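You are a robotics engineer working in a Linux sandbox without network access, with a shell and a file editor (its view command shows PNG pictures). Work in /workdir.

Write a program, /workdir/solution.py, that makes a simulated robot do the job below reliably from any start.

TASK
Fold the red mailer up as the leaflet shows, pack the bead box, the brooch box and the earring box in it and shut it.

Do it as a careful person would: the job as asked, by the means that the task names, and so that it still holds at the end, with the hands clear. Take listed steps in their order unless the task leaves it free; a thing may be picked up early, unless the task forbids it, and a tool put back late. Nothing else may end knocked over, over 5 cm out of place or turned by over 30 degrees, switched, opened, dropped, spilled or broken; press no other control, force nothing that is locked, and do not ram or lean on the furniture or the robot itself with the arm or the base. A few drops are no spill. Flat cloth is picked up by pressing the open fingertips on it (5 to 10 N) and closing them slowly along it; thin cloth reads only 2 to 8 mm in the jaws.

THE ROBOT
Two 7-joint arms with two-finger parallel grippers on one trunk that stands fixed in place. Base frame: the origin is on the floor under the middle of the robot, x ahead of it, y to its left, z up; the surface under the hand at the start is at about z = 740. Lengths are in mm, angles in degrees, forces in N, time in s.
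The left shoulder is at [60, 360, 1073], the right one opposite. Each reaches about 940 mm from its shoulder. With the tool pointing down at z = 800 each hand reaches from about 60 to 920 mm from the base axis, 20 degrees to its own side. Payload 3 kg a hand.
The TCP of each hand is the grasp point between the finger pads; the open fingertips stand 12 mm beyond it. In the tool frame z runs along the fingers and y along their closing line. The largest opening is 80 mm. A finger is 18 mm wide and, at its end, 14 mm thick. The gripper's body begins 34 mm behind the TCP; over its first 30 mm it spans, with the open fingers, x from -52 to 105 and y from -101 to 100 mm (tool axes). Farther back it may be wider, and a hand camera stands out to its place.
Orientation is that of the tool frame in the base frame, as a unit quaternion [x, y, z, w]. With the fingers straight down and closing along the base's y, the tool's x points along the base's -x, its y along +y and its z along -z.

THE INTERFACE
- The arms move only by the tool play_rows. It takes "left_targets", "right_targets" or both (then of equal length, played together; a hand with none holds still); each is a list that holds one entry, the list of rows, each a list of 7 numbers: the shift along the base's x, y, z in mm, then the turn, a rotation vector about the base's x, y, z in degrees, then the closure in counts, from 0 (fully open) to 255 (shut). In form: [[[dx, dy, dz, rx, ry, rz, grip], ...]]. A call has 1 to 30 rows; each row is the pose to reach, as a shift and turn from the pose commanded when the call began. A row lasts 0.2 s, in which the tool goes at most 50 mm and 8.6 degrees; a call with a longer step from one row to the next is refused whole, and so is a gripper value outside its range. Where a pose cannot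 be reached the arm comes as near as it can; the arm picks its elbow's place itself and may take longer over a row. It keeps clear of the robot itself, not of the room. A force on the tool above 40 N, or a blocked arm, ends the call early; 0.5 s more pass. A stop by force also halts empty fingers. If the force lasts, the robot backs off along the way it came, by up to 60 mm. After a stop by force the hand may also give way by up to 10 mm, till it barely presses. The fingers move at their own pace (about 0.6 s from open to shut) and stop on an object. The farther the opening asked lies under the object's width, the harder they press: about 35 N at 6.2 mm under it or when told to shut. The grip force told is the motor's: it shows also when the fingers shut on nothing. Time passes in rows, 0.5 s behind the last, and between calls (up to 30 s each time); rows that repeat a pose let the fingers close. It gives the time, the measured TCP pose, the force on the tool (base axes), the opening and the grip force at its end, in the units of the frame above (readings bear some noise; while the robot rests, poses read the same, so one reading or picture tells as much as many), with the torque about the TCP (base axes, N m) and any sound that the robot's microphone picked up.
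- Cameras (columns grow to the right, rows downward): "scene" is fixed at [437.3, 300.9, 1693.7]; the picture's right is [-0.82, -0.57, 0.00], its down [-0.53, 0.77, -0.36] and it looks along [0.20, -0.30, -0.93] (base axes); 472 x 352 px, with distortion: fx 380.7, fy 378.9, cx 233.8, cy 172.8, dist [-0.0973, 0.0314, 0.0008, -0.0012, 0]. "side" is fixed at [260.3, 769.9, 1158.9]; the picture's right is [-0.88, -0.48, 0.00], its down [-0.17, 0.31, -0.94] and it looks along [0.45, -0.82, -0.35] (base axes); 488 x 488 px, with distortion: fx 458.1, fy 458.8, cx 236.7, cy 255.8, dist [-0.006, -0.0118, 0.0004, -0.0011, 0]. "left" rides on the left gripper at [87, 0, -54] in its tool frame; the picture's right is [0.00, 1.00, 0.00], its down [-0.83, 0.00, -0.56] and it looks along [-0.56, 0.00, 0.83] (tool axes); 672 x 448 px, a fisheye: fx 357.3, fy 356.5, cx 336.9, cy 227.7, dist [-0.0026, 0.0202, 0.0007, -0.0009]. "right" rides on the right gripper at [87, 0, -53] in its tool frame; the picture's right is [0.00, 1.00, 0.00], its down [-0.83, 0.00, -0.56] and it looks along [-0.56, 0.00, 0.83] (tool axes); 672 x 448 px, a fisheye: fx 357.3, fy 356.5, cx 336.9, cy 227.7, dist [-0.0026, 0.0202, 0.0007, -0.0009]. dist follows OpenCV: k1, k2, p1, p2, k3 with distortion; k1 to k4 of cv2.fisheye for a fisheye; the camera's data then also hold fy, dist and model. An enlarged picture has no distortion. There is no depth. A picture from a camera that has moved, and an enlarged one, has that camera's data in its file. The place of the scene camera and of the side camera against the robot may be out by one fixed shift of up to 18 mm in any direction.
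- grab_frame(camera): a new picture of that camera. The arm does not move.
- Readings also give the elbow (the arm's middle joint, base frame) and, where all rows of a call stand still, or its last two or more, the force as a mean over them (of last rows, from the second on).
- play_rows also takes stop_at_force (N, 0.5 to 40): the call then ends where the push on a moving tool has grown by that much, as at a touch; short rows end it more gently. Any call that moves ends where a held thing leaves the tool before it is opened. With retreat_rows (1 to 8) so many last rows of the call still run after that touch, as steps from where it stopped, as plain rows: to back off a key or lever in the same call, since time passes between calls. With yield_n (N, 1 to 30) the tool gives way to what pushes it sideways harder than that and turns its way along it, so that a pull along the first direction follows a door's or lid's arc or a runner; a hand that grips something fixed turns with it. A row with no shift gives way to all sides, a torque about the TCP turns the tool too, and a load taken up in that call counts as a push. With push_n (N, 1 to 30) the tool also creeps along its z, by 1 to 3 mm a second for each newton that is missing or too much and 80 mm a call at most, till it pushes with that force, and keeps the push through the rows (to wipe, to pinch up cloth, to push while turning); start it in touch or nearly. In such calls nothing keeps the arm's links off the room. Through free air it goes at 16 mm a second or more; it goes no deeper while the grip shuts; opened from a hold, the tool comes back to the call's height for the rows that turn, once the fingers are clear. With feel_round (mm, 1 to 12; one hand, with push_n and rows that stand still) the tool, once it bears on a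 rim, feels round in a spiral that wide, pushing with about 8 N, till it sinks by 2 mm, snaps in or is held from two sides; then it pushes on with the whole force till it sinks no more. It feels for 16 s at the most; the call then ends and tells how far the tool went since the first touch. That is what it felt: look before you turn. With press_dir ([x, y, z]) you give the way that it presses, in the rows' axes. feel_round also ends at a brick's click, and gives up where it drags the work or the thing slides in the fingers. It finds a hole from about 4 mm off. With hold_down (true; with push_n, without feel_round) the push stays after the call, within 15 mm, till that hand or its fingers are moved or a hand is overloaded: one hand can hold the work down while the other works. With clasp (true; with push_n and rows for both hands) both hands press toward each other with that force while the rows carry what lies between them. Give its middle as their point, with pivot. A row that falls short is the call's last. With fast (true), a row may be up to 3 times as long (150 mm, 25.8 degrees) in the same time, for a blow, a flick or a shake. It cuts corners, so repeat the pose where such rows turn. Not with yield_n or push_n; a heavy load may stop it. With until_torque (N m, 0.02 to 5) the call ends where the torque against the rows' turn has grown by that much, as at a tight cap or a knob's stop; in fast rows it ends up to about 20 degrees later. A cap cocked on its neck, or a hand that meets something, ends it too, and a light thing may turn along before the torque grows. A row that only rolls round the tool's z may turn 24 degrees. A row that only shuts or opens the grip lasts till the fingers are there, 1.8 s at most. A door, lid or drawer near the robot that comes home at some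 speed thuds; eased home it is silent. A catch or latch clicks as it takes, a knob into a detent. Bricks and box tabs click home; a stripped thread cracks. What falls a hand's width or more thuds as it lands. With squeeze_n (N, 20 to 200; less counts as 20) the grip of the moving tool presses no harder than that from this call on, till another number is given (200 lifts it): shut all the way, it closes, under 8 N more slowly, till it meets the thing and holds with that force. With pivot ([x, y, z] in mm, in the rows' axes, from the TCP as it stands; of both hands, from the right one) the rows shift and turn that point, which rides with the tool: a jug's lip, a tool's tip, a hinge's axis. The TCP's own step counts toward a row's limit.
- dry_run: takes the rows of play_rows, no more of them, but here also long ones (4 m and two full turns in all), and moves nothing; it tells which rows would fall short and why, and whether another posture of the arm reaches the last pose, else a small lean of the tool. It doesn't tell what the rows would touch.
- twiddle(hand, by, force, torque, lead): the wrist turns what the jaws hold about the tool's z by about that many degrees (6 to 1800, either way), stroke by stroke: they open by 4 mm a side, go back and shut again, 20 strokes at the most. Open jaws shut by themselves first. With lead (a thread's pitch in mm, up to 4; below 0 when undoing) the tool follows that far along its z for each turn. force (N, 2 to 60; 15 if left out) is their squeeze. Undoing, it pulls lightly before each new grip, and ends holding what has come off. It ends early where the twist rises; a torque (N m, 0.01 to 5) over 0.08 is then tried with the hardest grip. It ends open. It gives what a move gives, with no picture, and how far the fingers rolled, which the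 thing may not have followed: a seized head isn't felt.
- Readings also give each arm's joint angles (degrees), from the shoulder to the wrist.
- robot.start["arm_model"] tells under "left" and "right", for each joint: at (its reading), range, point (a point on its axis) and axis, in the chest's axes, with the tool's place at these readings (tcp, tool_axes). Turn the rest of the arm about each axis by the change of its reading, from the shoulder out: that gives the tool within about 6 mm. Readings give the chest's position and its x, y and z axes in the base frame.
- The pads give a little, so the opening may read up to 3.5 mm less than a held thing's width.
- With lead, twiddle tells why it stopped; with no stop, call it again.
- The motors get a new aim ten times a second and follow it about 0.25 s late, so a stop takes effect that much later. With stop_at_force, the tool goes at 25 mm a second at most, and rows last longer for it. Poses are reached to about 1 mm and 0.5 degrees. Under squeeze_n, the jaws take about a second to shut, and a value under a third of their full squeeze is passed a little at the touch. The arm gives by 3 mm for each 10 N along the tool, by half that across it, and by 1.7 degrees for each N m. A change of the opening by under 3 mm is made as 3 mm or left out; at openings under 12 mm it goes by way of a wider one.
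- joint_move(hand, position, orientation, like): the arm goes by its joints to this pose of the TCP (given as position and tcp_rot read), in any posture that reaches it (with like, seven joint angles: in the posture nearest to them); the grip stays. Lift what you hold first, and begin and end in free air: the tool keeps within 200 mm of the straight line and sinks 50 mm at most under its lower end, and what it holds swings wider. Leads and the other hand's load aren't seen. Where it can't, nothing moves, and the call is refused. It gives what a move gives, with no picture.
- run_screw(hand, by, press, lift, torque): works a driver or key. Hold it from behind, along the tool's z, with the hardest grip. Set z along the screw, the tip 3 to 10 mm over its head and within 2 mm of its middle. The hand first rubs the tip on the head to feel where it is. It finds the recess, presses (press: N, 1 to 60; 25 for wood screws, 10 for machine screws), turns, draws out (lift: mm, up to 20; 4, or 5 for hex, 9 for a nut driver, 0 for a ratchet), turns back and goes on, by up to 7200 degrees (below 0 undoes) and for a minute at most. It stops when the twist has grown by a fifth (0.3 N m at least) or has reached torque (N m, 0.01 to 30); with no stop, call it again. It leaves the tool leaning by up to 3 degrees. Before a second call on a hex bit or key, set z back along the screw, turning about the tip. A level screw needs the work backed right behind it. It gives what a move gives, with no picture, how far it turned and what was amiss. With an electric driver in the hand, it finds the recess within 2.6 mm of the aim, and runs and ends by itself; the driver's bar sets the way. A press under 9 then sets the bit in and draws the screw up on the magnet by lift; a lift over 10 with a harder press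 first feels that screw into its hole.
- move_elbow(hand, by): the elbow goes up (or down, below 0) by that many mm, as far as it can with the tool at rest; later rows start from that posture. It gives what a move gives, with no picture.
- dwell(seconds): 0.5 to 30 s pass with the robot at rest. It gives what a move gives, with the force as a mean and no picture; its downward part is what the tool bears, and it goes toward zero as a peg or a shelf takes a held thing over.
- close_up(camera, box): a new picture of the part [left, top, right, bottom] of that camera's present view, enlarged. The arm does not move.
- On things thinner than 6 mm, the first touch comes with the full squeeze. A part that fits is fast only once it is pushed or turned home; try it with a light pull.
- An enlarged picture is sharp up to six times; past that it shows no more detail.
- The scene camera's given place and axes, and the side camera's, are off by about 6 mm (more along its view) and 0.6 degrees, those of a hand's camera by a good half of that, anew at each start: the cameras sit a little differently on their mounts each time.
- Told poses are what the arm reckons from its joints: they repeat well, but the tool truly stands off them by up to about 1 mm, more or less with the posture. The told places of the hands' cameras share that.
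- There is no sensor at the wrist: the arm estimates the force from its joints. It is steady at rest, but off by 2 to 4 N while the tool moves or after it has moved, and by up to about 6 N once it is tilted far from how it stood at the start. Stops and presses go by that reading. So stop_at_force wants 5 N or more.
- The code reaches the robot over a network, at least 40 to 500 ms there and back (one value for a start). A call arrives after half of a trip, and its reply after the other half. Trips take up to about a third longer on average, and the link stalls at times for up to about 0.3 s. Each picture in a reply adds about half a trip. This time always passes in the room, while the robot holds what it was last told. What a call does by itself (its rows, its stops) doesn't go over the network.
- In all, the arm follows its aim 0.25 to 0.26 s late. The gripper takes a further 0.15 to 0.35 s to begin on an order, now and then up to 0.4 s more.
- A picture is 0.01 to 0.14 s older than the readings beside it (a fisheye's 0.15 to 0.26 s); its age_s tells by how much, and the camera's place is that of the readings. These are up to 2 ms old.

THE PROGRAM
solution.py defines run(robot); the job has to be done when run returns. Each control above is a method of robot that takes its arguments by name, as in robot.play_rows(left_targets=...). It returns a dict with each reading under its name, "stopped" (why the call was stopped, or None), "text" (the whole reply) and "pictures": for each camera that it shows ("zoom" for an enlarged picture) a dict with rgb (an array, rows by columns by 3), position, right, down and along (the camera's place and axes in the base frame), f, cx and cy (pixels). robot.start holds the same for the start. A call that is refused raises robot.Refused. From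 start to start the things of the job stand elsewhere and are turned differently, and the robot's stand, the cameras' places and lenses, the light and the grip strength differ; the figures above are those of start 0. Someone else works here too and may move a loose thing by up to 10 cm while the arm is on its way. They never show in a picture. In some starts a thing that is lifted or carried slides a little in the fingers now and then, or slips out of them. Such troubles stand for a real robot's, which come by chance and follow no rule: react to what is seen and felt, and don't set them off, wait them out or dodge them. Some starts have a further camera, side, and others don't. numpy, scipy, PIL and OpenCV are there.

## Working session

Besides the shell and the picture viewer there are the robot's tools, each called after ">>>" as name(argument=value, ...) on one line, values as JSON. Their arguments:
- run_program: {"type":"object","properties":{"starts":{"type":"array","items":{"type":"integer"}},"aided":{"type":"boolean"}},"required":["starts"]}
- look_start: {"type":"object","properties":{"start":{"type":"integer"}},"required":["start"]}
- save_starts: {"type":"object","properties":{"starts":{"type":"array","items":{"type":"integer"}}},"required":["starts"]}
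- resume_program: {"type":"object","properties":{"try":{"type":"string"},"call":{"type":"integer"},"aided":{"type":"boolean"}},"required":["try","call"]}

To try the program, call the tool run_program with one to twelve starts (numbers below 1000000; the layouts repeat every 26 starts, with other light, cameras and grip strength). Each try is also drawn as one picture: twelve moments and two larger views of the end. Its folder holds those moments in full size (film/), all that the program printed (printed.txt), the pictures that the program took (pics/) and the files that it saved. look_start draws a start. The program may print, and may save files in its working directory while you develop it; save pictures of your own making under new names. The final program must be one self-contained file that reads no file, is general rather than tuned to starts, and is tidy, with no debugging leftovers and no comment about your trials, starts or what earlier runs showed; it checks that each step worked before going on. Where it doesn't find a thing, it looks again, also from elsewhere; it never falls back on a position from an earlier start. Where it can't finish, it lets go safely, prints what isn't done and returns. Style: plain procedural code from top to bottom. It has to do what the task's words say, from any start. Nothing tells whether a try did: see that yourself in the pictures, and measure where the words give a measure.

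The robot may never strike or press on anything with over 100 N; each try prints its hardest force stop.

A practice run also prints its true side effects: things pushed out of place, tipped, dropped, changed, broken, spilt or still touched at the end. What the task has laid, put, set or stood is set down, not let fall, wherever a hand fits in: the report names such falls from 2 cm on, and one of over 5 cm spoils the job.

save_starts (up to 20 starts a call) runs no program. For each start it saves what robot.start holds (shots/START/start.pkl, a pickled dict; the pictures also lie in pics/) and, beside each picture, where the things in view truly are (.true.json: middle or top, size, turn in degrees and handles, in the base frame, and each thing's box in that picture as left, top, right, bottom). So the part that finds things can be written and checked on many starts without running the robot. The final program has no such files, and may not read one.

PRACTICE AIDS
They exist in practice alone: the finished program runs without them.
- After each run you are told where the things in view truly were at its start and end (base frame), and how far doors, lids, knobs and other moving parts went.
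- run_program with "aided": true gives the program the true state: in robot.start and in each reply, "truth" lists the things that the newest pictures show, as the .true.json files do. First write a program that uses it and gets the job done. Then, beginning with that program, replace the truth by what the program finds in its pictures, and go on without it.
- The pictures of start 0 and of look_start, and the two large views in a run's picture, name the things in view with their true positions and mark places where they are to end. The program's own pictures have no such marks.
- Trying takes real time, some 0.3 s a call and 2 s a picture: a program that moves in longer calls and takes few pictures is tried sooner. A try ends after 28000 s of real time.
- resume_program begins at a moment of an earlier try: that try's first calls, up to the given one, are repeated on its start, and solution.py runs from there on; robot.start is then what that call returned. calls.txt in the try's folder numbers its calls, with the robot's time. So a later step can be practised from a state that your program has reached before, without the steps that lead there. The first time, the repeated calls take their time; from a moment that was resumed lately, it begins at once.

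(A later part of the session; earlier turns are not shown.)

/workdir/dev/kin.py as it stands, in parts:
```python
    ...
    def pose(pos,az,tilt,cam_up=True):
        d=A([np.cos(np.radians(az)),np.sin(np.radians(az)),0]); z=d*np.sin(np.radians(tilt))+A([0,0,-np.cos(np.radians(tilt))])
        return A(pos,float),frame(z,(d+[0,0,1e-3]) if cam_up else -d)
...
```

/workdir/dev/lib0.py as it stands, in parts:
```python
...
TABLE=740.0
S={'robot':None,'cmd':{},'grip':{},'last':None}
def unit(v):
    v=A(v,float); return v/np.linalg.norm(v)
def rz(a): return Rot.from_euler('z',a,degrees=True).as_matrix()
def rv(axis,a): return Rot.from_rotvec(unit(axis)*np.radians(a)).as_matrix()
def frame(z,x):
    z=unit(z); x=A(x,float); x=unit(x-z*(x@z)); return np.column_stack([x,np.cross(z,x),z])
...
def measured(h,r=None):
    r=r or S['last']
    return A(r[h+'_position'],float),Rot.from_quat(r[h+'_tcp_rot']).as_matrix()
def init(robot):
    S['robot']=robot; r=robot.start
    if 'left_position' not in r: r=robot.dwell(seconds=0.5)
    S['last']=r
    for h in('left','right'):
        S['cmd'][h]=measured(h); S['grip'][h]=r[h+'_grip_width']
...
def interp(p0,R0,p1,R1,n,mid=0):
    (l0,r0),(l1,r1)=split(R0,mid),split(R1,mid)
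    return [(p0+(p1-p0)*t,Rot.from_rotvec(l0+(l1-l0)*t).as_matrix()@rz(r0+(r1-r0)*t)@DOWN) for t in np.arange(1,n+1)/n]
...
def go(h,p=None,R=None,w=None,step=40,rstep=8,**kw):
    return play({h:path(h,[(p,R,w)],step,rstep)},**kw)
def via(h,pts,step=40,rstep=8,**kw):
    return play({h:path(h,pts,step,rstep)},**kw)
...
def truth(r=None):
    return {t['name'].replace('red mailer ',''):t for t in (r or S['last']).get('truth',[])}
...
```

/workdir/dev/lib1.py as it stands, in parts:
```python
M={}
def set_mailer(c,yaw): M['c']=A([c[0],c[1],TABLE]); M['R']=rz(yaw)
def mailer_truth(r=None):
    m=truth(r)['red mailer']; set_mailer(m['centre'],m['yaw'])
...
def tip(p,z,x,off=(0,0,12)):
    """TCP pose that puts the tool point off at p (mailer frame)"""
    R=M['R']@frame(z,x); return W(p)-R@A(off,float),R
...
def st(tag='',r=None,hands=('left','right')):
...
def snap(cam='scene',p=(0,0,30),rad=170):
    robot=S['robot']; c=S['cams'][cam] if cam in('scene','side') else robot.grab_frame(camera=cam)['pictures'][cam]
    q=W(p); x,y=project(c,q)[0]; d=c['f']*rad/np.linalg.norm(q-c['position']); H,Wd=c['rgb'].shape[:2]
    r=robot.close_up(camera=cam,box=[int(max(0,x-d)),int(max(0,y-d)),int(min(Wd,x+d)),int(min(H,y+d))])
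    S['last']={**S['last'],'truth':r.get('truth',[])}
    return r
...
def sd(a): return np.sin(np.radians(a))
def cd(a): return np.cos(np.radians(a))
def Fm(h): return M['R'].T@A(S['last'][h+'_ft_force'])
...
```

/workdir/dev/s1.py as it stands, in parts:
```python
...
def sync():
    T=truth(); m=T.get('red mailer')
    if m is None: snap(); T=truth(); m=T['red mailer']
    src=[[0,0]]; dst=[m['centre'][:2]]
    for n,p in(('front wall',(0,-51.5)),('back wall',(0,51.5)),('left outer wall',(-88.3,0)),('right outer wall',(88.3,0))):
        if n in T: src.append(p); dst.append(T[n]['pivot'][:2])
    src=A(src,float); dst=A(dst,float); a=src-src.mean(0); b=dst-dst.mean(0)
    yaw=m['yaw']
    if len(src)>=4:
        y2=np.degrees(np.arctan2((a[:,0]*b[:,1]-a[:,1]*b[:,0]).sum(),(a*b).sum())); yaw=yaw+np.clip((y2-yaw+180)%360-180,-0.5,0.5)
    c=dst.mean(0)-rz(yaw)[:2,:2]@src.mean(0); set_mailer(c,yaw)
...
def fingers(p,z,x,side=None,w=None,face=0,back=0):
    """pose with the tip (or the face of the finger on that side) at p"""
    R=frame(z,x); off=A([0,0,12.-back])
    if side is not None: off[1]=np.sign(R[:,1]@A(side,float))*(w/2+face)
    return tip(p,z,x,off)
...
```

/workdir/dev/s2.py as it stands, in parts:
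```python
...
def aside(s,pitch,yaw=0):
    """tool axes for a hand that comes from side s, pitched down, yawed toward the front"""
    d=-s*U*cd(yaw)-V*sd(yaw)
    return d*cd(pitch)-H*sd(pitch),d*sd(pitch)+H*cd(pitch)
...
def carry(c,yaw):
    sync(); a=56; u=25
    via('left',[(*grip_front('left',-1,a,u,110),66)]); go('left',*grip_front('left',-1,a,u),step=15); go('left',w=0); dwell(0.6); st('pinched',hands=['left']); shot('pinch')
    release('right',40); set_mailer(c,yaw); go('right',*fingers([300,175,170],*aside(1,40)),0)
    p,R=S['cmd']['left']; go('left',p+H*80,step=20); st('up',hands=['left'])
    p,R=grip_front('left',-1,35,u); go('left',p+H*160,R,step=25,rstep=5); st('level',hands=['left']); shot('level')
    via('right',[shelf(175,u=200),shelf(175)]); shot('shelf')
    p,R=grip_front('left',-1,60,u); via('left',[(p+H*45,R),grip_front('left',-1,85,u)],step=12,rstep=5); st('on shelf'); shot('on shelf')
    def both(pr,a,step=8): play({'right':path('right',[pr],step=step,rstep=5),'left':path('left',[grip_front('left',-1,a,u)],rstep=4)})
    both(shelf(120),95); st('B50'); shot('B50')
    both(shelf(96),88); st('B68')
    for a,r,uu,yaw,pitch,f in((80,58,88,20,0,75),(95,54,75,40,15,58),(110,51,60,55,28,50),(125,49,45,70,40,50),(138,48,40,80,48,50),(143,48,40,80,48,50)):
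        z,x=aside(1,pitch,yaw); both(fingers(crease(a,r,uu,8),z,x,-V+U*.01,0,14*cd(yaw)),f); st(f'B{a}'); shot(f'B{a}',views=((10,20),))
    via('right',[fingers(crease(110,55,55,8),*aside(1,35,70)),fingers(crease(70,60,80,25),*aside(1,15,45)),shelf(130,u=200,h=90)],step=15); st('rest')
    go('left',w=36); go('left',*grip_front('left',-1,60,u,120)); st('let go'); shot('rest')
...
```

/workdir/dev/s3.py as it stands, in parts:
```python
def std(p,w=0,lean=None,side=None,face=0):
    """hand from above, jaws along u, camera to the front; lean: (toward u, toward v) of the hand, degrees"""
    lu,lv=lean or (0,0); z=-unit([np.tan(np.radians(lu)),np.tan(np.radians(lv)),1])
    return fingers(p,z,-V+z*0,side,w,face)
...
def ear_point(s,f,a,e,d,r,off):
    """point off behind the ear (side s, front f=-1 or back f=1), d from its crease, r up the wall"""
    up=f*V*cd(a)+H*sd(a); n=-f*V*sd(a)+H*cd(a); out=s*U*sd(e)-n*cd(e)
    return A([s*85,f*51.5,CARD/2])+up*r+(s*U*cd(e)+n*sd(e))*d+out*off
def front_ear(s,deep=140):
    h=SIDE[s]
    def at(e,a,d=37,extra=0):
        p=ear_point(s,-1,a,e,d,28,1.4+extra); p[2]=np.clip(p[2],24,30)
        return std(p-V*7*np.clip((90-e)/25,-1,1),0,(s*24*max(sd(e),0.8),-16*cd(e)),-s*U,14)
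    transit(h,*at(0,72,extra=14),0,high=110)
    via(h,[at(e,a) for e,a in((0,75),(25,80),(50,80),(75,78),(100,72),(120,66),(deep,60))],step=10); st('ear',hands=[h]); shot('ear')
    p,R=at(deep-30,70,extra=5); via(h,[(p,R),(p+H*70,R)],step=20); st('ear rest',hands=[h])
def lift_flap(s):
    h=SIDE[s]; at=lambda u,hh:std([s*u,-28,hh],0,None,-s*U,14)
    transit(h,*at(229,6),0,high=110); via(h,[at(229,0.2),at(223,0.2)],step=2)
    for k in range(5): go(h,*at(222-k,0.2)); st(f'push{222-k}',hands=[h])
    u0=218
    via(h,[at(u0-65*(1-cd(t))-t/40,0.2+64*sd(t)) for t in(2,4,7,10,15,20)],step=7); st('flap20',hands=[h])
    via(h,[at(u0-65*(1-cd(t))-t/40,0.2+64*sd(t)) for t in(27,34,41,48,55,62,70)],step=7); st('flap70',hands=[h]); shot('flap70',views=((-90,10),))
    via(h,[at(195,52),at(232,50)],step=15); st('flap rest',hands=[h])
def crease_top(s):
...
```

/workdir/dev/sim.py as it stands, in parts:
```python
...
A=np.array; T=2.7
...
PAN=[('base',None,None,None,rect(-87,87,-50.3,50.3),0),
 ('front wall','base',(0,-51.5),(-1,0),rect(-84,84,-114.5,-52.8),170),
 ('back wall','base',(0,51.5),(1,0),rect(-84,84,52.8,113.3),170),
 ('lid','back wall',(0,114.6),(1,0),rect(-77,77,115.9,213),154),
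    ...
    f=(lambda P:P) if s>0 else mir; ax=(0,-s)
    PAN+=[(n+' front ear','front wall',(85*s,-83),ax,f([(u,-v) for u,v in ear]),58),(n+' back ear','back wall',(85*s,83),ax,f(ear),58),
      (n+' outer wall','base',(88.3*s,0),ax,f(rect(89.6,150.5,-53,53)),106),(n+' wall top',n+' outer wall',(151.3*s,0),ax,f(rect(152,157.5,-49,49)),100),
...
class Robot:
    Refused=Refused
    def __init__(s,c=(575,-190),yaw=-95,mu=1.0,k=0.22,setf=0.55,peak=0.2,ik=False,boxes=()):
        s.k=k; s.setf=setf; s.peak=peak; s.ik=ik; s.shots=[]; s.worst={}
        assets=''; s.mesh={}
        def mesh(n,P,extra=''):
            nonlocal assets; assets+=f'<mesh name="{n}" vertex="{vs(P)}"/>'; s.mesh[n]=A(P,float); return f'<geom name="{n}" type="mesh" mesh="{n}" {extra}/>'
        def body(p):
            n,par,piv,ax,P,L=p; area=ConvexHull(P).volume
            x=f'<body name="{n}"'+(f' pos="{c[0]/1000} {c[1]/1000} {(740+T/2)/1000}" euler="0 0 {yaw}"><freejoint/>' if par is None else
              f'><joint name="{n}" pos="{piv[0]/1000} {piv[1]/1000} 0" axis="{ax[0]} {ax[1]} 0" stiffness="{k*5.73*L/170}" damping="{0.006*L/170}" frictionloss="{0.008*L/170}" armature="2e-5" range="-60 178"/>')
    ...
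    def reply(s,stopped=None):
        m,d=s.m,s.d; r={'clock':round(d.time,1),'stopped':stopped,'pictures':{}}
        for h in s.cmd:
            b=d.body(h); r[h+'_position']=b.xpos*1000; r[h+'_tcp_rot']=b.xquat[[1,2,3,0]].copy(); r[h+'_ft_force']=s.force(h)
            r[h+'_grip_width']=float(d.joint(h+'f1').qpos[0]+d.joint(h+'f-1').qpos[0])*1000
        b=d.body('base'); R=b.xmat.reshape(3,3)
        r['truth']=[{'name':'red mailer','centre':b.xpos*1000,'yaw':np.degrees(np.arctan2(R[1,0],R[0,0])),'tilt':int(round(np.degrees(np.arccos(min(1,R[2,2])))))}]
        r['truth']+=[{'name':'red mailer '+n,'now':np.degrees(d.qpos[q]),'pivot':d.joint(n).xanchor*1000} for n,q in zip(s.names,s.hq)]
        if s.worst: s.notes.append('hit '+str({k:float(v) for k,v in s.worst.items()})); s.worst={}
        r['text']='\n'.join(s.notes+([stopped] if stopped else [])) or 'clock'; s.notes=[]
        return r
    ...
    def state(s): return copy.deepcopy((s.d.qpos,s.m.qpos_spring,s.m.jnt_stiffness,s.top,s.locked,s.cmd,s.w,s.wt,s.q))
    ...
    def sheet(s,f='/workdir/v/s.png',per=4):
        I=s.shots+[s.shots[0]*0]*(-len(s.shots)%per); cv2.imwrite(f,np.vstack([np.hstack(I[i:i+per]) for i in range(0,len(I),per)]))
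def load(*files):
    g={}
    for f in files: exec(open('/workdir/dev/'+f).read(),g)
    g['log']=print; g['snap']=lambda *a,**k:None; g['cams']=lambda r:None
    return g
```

```bash
cd /workdir/dev; sed -i 's/peak=0.2/peak=0.55/' sim.py; cat > t1.py <<'E'
CARD=2.7
U,V,H=np.eye(3)
SIDE={1:'right',-1:'left'}
def sync():
    T=truth(); m=T.get('red mailer')
    if m is None: snap(); T=truth(); m=T['red mailer']
    src=[[0,0]]; dst=[m['centre'][:2]]
    for n,p in(('front wall',(0,-51.5)),('back wall',(0,51.5)),('left outer wall',(-88.3,0)),('right outer wall',(88.3,0))):
        if n in T: src.append(p); dst.append(T[n]['pivot'][:2])
    src=A(src,float); dst=A(dst,float); a=src-src.mean(0); b=dst-dst.mean(0)
    yaw=m['yaw']
    if len(src)>=4:
        y2=np.degrees(np.arctan2((a[:,0]*b[:,1]-a[:,1]*b[:,0]).sum(),(a*b).sum())); yaw=yaw+np.clip((y2-yaw+180)%360-180,-0.5,0.5)
    c=dst.mean(0)-rz(yaw)[:2,:2]@src.mean(0); set_mailer(c,yaw)
def look(): snap(); sync()
def shot(tag,**k):
    if hasattr(type(S['robot']),'shot'): S['robot'].shot(tag,**k)
    elif S.get('pics'): snap('side')
def fingers(p,z,x,side=None,w=0,face=0):
    """pose with the tip (or the face of the finger on that side) at p"""
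    R=frame(z,x); off=A([0,0,12.])
    if side is not None: off[1]=np.sign(R[:,1]@A(side,float))*(w/2+face)
    return tip(p,z,x,off)
def aside(s,pitch,yaw=0):
    """tool axes for a hand that comes from side s, pitched down, yawed toward the front"""
    d=-s*U*cd(yaw)-V*sd(yaw)
    return d*cd(pitch)-H*sd(pitch),d*sd(pitch)+H*cd(pitch)
def std(p,w=0,lean=None,side=None,face=0):
    """hand from above, jaws along u, camera to the front; lean: (toward u, toward v) of the hand, degrees"""
    lu,lv=lean or (0,0); z=-unit([np.tan(np.radians(lu)),np.tan(np.radians(lv)),1])
    return fingers(p,z,-V,side,w,face)
def transit(h,p,R,w=None,high=150):
    p0,R0=S['cmd'][h]; top=TABLE+high
    via(h,[(A([p0[0],p0[1],max(p0[2],top)]),R0),(A([p[0],p[1],max(p[2],top)]),R,w),(p,R)])
def crease(a,r,u,off=0,f=1):
    """point off behind the front (f=-1) or back wall at angle a, r from its crease"""
    return A([u,f*(51.5+r*cd(a)+off*sd(a)),CARD/2+r*sd(a)-off*cd(a)])
def hold(h,uv,z,x,w,n=25,top=CARD,high=150):
    z=unit(z); p=A([uv[0],uv[1],top+7*np.hypot(z[0],z[1])])
    transit(h,*fingers(p+H*30,z,x),w,high); go(h,*fingers(p+H*5,z,x),step=15); f0=Fm(h)[2]; give=0.15*(-H+z*(-z@H)); asked=0
    for k in range(4):
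        asked+=0.9*(n-(Fm(h)[2]-f0)); go(h,*fingers(p+give*asked,z,x),step=2)
        if Fm(h)[2]-f0>n-4: break
    st('hold',hands=[h])
def hold_side(s,n=28): hold(SIDE[s],(s*150,0),*aside(s,52),76,n)
def release(h,up=90,out=(0,0,0)):
    p,R=measured(h); via(h,[(p+H*4,R)],step=3); go(h,p+H*up+M['R']@A(out,float))
def park(s): transit(SIDE[s],*std([s*240,-20,200]),None,200)
def lift_front():
    hold('right',(50,62),*aside(1,55),80)
    at=lambda v,h:fingers([-35,v,h],-H,-U,V,80,14)
    transit('left',*at(-124,6),80); via('left',[at(-124,0.2),at(-119,0.2)],step=2); f0=Fm('left')
    for k in range(14):
        go('left',*at(-118+k,0.2))
        if (f0-Fm('left'))@V>6: break
    st(f'felt{k}',hands=['left']); v0=-118+k
    via('left',[at(v0+63*(1-cd(t))+t/60,0.2+62*sd(t)) for t in(2,4,7,10,15,20,27,34,41,48,55,62)]+[at(-70,55),at(-58,54),at(-46,53)],step=7); st('arc',hands=['left'])
    via('left',[at(-80,55),at(-125,70),at(-125,100)],step=20); release('right'); st('rest')
def grip_front(s,a,u,r=40):
    """pose of the hand from side s that holds the front wall at angle a"""
    return fingers(crease(a,r,u,0,-1),V*cd(a)-H*sd(a),s*U)
def pinch_front(s,a,u):
    h=SIDE[s]; transit(h,*grip_front(s,a,u,85),50); go(h,*grip_front(s,a,u),step=15); go(h,w=0); st('pinched',hands=[h])
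def heaved(pose,up,roll):
    """that pose after the mailer is raised and rolled (right side up) about its middle"""
    Q=rv(M['R']@-V,roll); return M['c']+Q@(pose[0]-M['c'])+H*up,Q@pose[1]
def back_arc(h,angles):
    via(h,[fingers(crease(a,128,106,9+6*sd(a)),*aside(1,np.interp(a,(10,35,90,140),(30,10,10,30)),15*sd(a))) for a in angles],step=14)
def carry(c,yaw,a=58,u=10):
    pinch_front(-1,a,u); p,R=S['cmd']['left']; go('left',p+H*25,step=15)
    set_mailer(c,yaw); out=fingers([190,180,24],*aside(1,30))
    transit('right',*fingers([260,180,60],*aside(1,30)),0)
    p,R=grip_front(-1,a,u); via('left',[(p+H*25,R),heaved((p,R),55,16)],step=20,rstep=5); st('heaved',hands=['left'])
    via('right',[out,fingers([106,180,24],*aside(1,30))],step=25); shot('shelf')
    go('left',p,R,step=12,rstep=4); st('on shelf')
    back_arc('right',(20,35,50,65,80,95,105)); st('B up'); shot('B up')
    back_arc('right',(85,65,45,35)); go('right',*fingers([200,165,90],*aside(1,15))); go('left',w=50); go('left',*grip_front(-1,a,u,100),50); st('let go')
def overfold_back():
    transit('right',*fingers([190,165,80],*aside(1,10)),0); back_arc('right',(35,50,65,80,95,110,125,141)); st('B over',hands=['right']); shot('B over')
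    back_arc('right',(120,100,80,60,52)); go('right',*fingers([200,150,110],*aside(1,15))); st('B rest',hands=['right'])
def overfold_front(rest,u=30,deep=143):
    h='right'; ln=(12,-5)
    edge=lambda a:std(crease(a,63,u,1.4,-1)-V*9-H*19,0,ln)
    at=lambda a,r:std(crease(a,r,u,1.4,-1)+A([0,-7*np.clip((135-a)/35,0,1)*0+0,0])+V*-0+H*0+A([0,-6.5*sd(a),-2*cd(a)]),0,ln)
    transit(h,*std([u,-128,18],0,ln),0,high=120)
    via(h,[edge(a) for a in(rest,60,72,85)]+[at(a,44) for a in(100,112,125,deep)],step=10); st('F over',hands=[h])
    via(h,[at(110,50),at(70,55),std([u,-105,90],0,ln)],step=25); st('F rest',hands=[h])
def ear_point(s,f,a,e,d,r,off):
    """point off behind the ear (side s, front f=-1 or back f=1), d from its crease, r up the wall"""
    up=f*V*cd(a)+H*sd(a); n=-f*V*sd(a)+H*cd(a); out=s*U*sd(e)-n*cd(e)
    return A([s*85,f*51.5,CARD/2])+up*r+(s*U*cd(e)+n*sd(e))*d+out*off
def ear_from_above(s,f,steps):
    h=SIDE[s]
    def at(e,a,d=37,extra=0):
        p=ear_point(s,f,a,e,d,28,1.4+extra); p[2]=np.clip(p[2],24,30)
        return std(p+f*V*7*np.clip((90-e)/25,-1,1),0,(s*24*max(sd(e),0.8),-16*cd(e) if f<0 else -18),-s*U,14)
    p,R=at(*steps[0],extra=14)
    if f>0: transit(h,p+M['R']@(s*U*25-V*10),R,0,110); go(h,p,R,step=15)
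    else: transit(h,p,R,0,110)
    via(h,[at(e,a) for e,a in steps],step=10); st('ear',hands=[h]); shot('ear')
    p,R=at(110,68,extra=5); via(h,[(p,R),(p+H*70-M['R']@V*20*(f>0),R)],step=20); st('ear rest',hands=[h])
def ears(s):
    h=SIDE[s]
    ear_from_above(s,-1,((0,72),(25,78),(50,78),(75,76),(100,70),(120,64),(140,58),(155,54)))
    def at(e,a,extra=0):
        p=ear_point(s,1,a,e,33,36,1.4+extra); p[2]=38
        return fingers(p,*aside(s,24),-V,0,14*np.clip((80-e)/30,0,1))
    p,R=at(0,70,14); transit(h,p+M['R']@U*s*50,R,0,110); go(h,p,R,step=20)
    via(h,[at(e,a) for e,a in((0,74),(25,80),(50,80),(70,78),(82,76))],step=10); st('back ear',hands=[h]); shot('back ear')
    p,R=S['cmd'][h]; go(h,p+M['R']@U*s*70,step=25); st('rest',hands=[h])
    ear_from_above(s,1,((42,74),(60,76),(80,74),(100,70),(120,64),(140,58),(155,54)))
def raise_flap(s,a=75):
    h,g=SIDE[s],SIDE[-s]; u=-s*20
    at=lambda t,r=110:fingers([s*(88.3+r*cd(t)+5*sd(t)),-25,1.35+r*sd(t)-7*cd(t)],*aside(s,np.interp(t,(12,40,90),(30,15,20))))
    pinch_front(-s,a,u); transit(h,*fingers([s*250,-25,26],*aside(s,30)),0)
    p,R=grip_front(-s,a,u); go(g,*heaved((p,R),35,s*9),step=15,rstep=4); st('heaved',hands=[g])
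    go(h,*at(17),step=20); shot('under'); go(g,p-H*1.5,R,step=10,rstep=3); st('on shelf')
    via(h,[at(t) for t in(30,45,60,75,85,93)],step=14); st('flap up'); shot('flap up')
    via(h,[at(70),at(45,125),at(40,165)],step=25); st('flap rest',hands=[h])
def roll(s,v=-14):
    h=SIDE[s]; V2=((-90,10),)
    push=lambda u,hh,w,l:(*std([s*u,v,hh],w,(s*l,0),-s*U,14),w)
    pad=lambda u,hh,w,l:(*std([s*u,v,hh],w,(s*l,0),s*U,0),w)
    transit(h,*push(200,70,0,45)[:2],0,high=170)
    for q in(push(165,75,0,45),push(130,92,10,45),push(105,100,30,45),push(86,102,50,45),push(66,96,55,45),pad(94,50,52,45),pad(90.5,46,50,35),pad(90.5,46,46,18),pad(90.5,46,44,0),pad(90.5,25,40,0)):
        via(h,[q],step=10,rstep=5); st('roll',hands=[h]); shot('roll',views=V2)
    for w in(24,14,6): via(h,[pad(90.2,25,w,0)]*2); st(f'w{w}',hands=[h])
    via(h,[pad(90.2,19,6,0)],step=1.5); st('down',hands=[h]); shot('down',views=V2)
def unclamp(s,v=-14):
    h=SIDE[s]; go(h,*std([s*85,v,25]),36); go(h,*std([s*85,v,130])); st('rolled')
E
cat > l5.py <<'E'
import sim,time,pickle,re,sys
g=sim.load('lib0.py','lib1.py','t1.py'); globals().update(g)
r=sim.Robot((618,-208),-120,ik=True); init(r); mailer_truth(r.start)
lift_front(); sync(); carry((590,-160),-92); sync(); hold_side(-1); overfold_back(); sync(); overfold_front(48); sync(); ears(1); release('left'); park(1)
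r.sheet(); pickle.dump((r.state(),S['cmd'],S['grip']),open('A.pkl','wb'))
E
python3 l5.py
```

```text
hold t8 r:49,62,7 F-4,0,25 w80  M0,0,1 y-120 
felt5 t18 l:-35,-168,0 F-1,-9,1 w79  M0,0,1 y-120 
arc t24 l:-35,-100,62 F0,-2,29 w80  M-0,1,1 y-120 F=94
rest t28 l:-35,-179,100 F-0,0,0 w80 r:50,62,97 F0,-0,0 w80  M-1,1,1 y-120 F=47
  ! 31.1 hands near 18 ('body', 'body')
  ! 31.8 hands near 18 ('body', 'body')
pinched t32 l:10,-73,36 F-0,1,2 w3  M-0,1,1 y-120 F=57
  ! 32.7 hands near 18 ('body', 'body')
  ! 35.6 hands near 17 ('body', 'body')
heaved t39 l:-0,-73,92 F0,-0,0 w3  M0,0,52 y-92 F=53
on shelf t42 l:10,-73,36 F-1,1,2 w3 r:106,180,24 F0,-1,-1 w0  M-2,0,11 y-90 F=67
B up t47 l:10,-73,36 F-3,-2,3 w3 r:107,33,130 F1,5,4 w-0  M0,-10,33 y-93 F=95 B=44 Rbe=19
let go t53 l:10,-104,86 F-0,-0,0 w50 r:200,165,90 F-0,0,0 w0  M-1,-3,18 y-92 F=54 B=19 Rbe=7
hold t63 l:-149,0,7 F3,0,27 w76  M-0,-4,1 y-92 F=54 B=19 Rbe=7
B over t70 r:106,-40,92 F-0,-0,-0 w-0  M-0,-4,1 y-92 F=54 B=19 Rbe=7
B rest t76 r:200,150,110 F0,0,0 w0  M-0,-4,1 y-92 F=54 B=19 Rbe=7
F over t84 r:30,-22,32 F2,-6,4 w0  M0,4,1 y-91 F=139 B=19 Rbe=7
F rest t86 r:30,-105,90 F0,-0,0 w0  M0,4,1 y-91 F=73 B=19 Rbe=7
ear t92 r:66,-47,26 F3,1,0 w-0  M-0,0,2 y-91 F=60 B=19 Rfe=160 Rbe=7
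ear rest t93 r:91,-22,95 F0,0,0 w0  M-0,0,1 y-91 F=73 B=19 Rfe=85 Rbe=7
back ear t101 r:91,29,38 F-0,-0,-0 w-0  M0,0,1 y-91 F=73 B=19 Rfe=85 Rbe=7
rest t102 r:161,29,38 F0,-0,0 w0  M0,0,1 y-91 F=73 B=19 Rfe=85 Rbe=7
  ! 110.7 hit {'front wall/right cam': 5.6}
ear t111 r:66,47,27 F4,-1,4 w-0  M0,0,1 y-91 F=89 B=19 Rfe=85 Rbe=7
ear rest t112 r:91,2,95 F0,-0,0 w0  M0,0,1 y-91 F=73 B=19 Rfe=85 Rbe=7
```

```bash
cd /workdir; ls; ls dev; ls runs | tail -5; wc -l dev/*.py
```

```text
dev
pics
runs
shots
solution.py
start0
v
A.pkl
B.pkl
e1.py
e2.py
e3.py
e4.py
kin.py
l1.py
l2.py
l3.py
l4.py
l4b.py
l5.py
last.sh
lib0.py
lib1.py
mk.sh
s1.py
s2.py
s3.py
sim.py
t.py
t1.py
t2.py
t3.py
t4.py
013_start9
014_start9
015_start2
016_start9
017_start9
   18 dev/e1.py
   24 dev/e2.py
    4 dev/e3.py
    6 dev/e4.py
   50 dev/kin.py
    4 dev/l1.py
    8 dev/l2.py
   11 dev/l3.py
    5 dev/l4.py
    5 dev/l4b.py
    5 dev/l5.py
   89 dev/lib0.py
   44 dev/lib1.py
   65 dev/s1.py
   41 dev/s2.py
   72 dev/s3.py
  168 dev/sim.py
   18 dev/t.py
  130 dev/t1.py
   14 dev/t2.py
   21 dev/t3.py
    2 dev/t4.py
  804 total
```

```bash
cd /workdir/dev; cat lib0.py lib1.py
```

```text
import numpy as np, cv2, json, pickle
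from scipy.spatial.transform import Rotation as Rot
A=np.array
def log(*a):
    with open('log.txt','a') as f: print(*a,file=f)
TABLE=740.0
S={'robot':None,'cmd':{},'grip':{},'last':None}
def unit(v):
    v=A(v,float); return v/np.linalg.norm(v)
def rz(a): return Rot.from_euler('z',a,degrees=True).as_matrix()
def rv(axis,a): return Rot.from_rotvec(unit(axis)*np.radians(a)).as_matrix()
def frame(z,x):
    z=unit(z); x=A(x,float); x=unit(x-z*(x@z)); return np.column_stack([x,np.cross(z,x),z])
DOWN=frame([0,0,-1],[-1,0,0])
def measured(h,r=None):
    r=r or S['last']
    return A(r[h+'_position'],float),Rot.from_quat(r[h+'_tcp_rot']).as_matrix()
def init(robot):
    S['robot']=robot; r=robot.start
    if 'left_position' not in r: r=robot.dwell(seconds=0.5)
    S['last']=r
    for h in('left','right'):
        S['cmd'][h]=measured(h); S['grip'][h]=r[h+'_grip_width']
def counts(w): return float(np.clip(round(255*(1-w/80.0)),0,255))
def split(R,mid=0):
    """an orientation as a lean (rotation vector) after a roll about the vertical"""
    z=R[:,2]; ax=np.cross([0,0,-1.],z); lean=ax/(np.linalg.norm(ax)+1e-12)*np.arccos(np.clip(-z[2],-1,1))
    x=Rot.from_rotvec(-lean).apply(R[:,0]); roll=np.degrees(np.arctan2(-x[1],-x[0]))
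    return lean,(roll-mid+180)%360-180+mid
def interp(p0,R0,p1,R1,n,mid=0):
    (l0,r0),(l1,r1)=split(R0,mid),split(R1,mid)
    return [(p0+(p1-p0)*t,Rot.from_rotvec(l0+(l1-l0)*t).as_matrix()@rz(r0+(r1-r0)*t)@DOWN) for t in np.arange(1,n+1)/n]
def nsteps(p0,R0,p1,R1,step,rstep,mid=0):
    (l0,r0),(l1,r1)=split(R0,mid),split(R1,mid)
    turn=np.degrees(np.linalg.norm(l1-l0))*0.75+abs(r1-r0)
    turn=max(turn,np.degrees(Rot.from_matrix(R1@R0.T).magnitude()))
    return max(1,int(np.ceil(max(np.linalg.norm(p1-p0)/step,turn/rstep)-1e-6)))
def play(paths,**kw):
    """paths: hand -> list of (p,R,width)"""
    n=max(len(v) for v in paths.values())
    paths={h:v+[v[-1]]*(n-len(v)) for h,v in paths.items()}
    for i in range(0,n,30):
        args={}
        for h,v in paths.items():
            p0,R0=S['cmd'][h]
            args[h+'_targets']=[[[*map(float,p-p0),*map(float,np.degrees(Rot.from_matrix(R@R0.T).as_rotvec())),counts(w)] for p,R,w in v[i:i+30]]]
        r=S['robot'].play_rows(**args,**kw); S['last']=r
        for h,v in paths.items():
            p,R,w=v[i:i+30][-1]; S['cmd'][h]=(p,R); S['grip'][h]=w
        extra=[l for l in r['text'].split('\n') if not l.startswith(('clock','left_','right_','chest','left joints','right joints','stops so far'))]
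        if extra and 'as much as was asked' not in extra[0]: log('  !',r['clock'],' '.join(extra)[:260])
        for h in paths:
            e=np.linalg.norm(measured(h)[0]-S['cmd'][h][0])
            if e>12 and not r['stopped']: log('  ! off',h,round(e,1)); S['cmd'][h]=measured(h)
        if r['stopped'] or 'push_n' in kw or 'yield_n' in kw:
            for h in paths: S['cmd'][h]=measured(h)
            if r['stopped']: break
    return r
def path(h,pts,step=40,rstep=8):
    p0,R0=S['cmd'][h]; w=S['grip'][h]; out=[]; mid=45 if h=='left' else -45
    for q in pts:
        p1=p0 if q[0] is None else A(q[0],float)
        R1=R0 if len(q)<2 or q[1] is None else q[1]
        w1=w if len(q)<3 or q[2] is None else q[2]
        n=nsteps(p0,R0,p1,R1,step,rstep,mid)
        out+=[(p,R,w+(w1-w)*(k+1)/n) for k,(p,R) in enumerate(interp(p0,R0,p1,R1,n,mid))]; w=w1
        p0,R0=p1,R1
    return out
def go(h,p=None,R=None,w=None,step=40,rstep=8,**kw):
    return play({h:path(h,[(p,R,w)],step,rstep)},**kw)
def via(h,pts,step=40,rstep=8,**kw):
    return play({h:path(h,pts,step,rstep)},**kw)
def project(c,P):
    d=A(P,float).reshape(-1,3)-c['position']
    x,y,z=d@c['right'],d@c['down'],d@c['along']
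    m=c.get('model')
    if m=='fisheye':
        r=np.hypot(x,y)+1e-9; t=np.arctan2(r,z); k=c['dist']
        s=t*(1+k[0]*t**2+k[1]*t**4+k[2]*t**6+k[3]*t**8)/r
        u,v=x*s,y*s
    else:
        u,v=x/z,y/z
        if m=='radial':
            k=c['dist']; r2=np.minimum(u*u+v*v,2); s=1+k[0]*r2+k[1]*r2**2+k[4]*r2**3
            u,v=u*s+2*k[2]*u*v+k[3]*(r2+2*u*u),v*s+k[2]*(r2+2*v*v)+2*k[3]*u*v
    return np.column_stack([c['f']*u+c['cx'],c.get('fy',c['f'])*v+c['cy']])
def truth(r=None):
    return {t['name'].replace('red mailer ',''):t for t in (r or S['last']).get('truth',[])}
def save(name,obj): pickle.dump(obj,open(name+'.pkl','wb'))
M={}
def set_mailer(c,yaw): M['c']=A([c[0],c[1],TABLE]); M['R']=rz(yaw)
def mailer_truth(r=None):
    m=truth(r)['red mailer']; set_mailer(m['centre'],m['yaw'])
def W(p): return M['c']+M['R']@A(p,float)
def Minv(p): return M['R'].T@(A(p,float)-M['c'])
def tip(p,z,x,off=(0,0,12)):
    """TCP pose that puts the tool point off at p (mailer frame)"""
    R=M['R']@frame(z,x); return W(p)-R@A(off,float),R
SH={'front wall':'F','back wall':'B','lid':'lid','tuck flap':'tuck'}
for s,S_ in(('left','L'),('right','R')):
    for n,k in(('front ear','fe'),('back ear','be'),('outer wall','o'),('wall top','t'),('inner wall','i'),('lid wing','w')): SH[s+' '+n]=S_+k
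def st(tag='',r=None,hands=('left','right')):
    r=r or S['last']; T=truth(r); o=f"{tag} t{r['clock']:.0f} "
    for h in hands:
        p,R=measured(h,r)
        o+=f"{h[0]}:{','.join(f'{x:.0f}' for x in Minv(p+R[:,2]*12))} F{','.join(f'{x:.0f}' for x in M['R'].T@A(r[h+'_ft_force']))} w{r[h+'_grip_width']:.0f} "
    if 'red mailer' in T:
        m=T['red mailer']; o+=f" M{','.join(f'{x:.0f}' for x in Minv(m['centre']))} y{m['yaw']:.0f} "
    o+=' '.join(f"{k}={T[n]['now']:.0f}" for n,k in SH.items() if n in T and abs(T[n]['now'])>3.5)
    if S.get('q'): o+=' q'+' '.join(str(np.round(r.get(h+'_joint angles',[0])).astype(int).tolist()).replace(' ','') for h in hands)
    log(o)
def snap(cam='scene',p=(0,0,30),rad=170):
    robot=S['robot']; c=S['cams'][cam] if cam in('scene','side') else robot.grab_frame(camera=cam)['pictures'][cam]
    q=W(p); x,y=project(c,q)[0]; d=c['f']*rad/np.linalg.norm(q-c['position']); H,Wd=c['rgb'].shape[:2]
    r=robot.close_up(camera=cam,box=[int(max(0,x-d)),int(max(0,y-d)),int(min(Wd,x+d)),int(min(H,y+d))])
    S['last']={**S['last'],'truth':r.get('truth',[])}
    return r
def cams(robot):
    S['cams']={k:robot.grab_frame(camera=k)['pictures'][k] for k in('scene','side')}
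def touch(h,d,f=6,step=3):
    p,R=S['cmd'][h]
    return go(h,p+A(d,float),step=step,stop_at_force=f)
def press(h,n=12,rows=6):
    p,R=S['cmd'][h]
    return play({h:[(p,R,S['grip'][h])]*rows},push_n=n,hold_down=True)
def sd(a): return np.sin(np.radians(a))
def cd(a): return np.cos(np.radians(a))
def Fm(h): return M['R'].T@A(S['last'][h+'_ft_force'])
def ang(k):
    T=truth()
    for n,kk in SH.items():
        if kk==k and n in T: return T[n]['now']
def dwell(s): S['last']=S['robot'].dwell(seconds=s)
```

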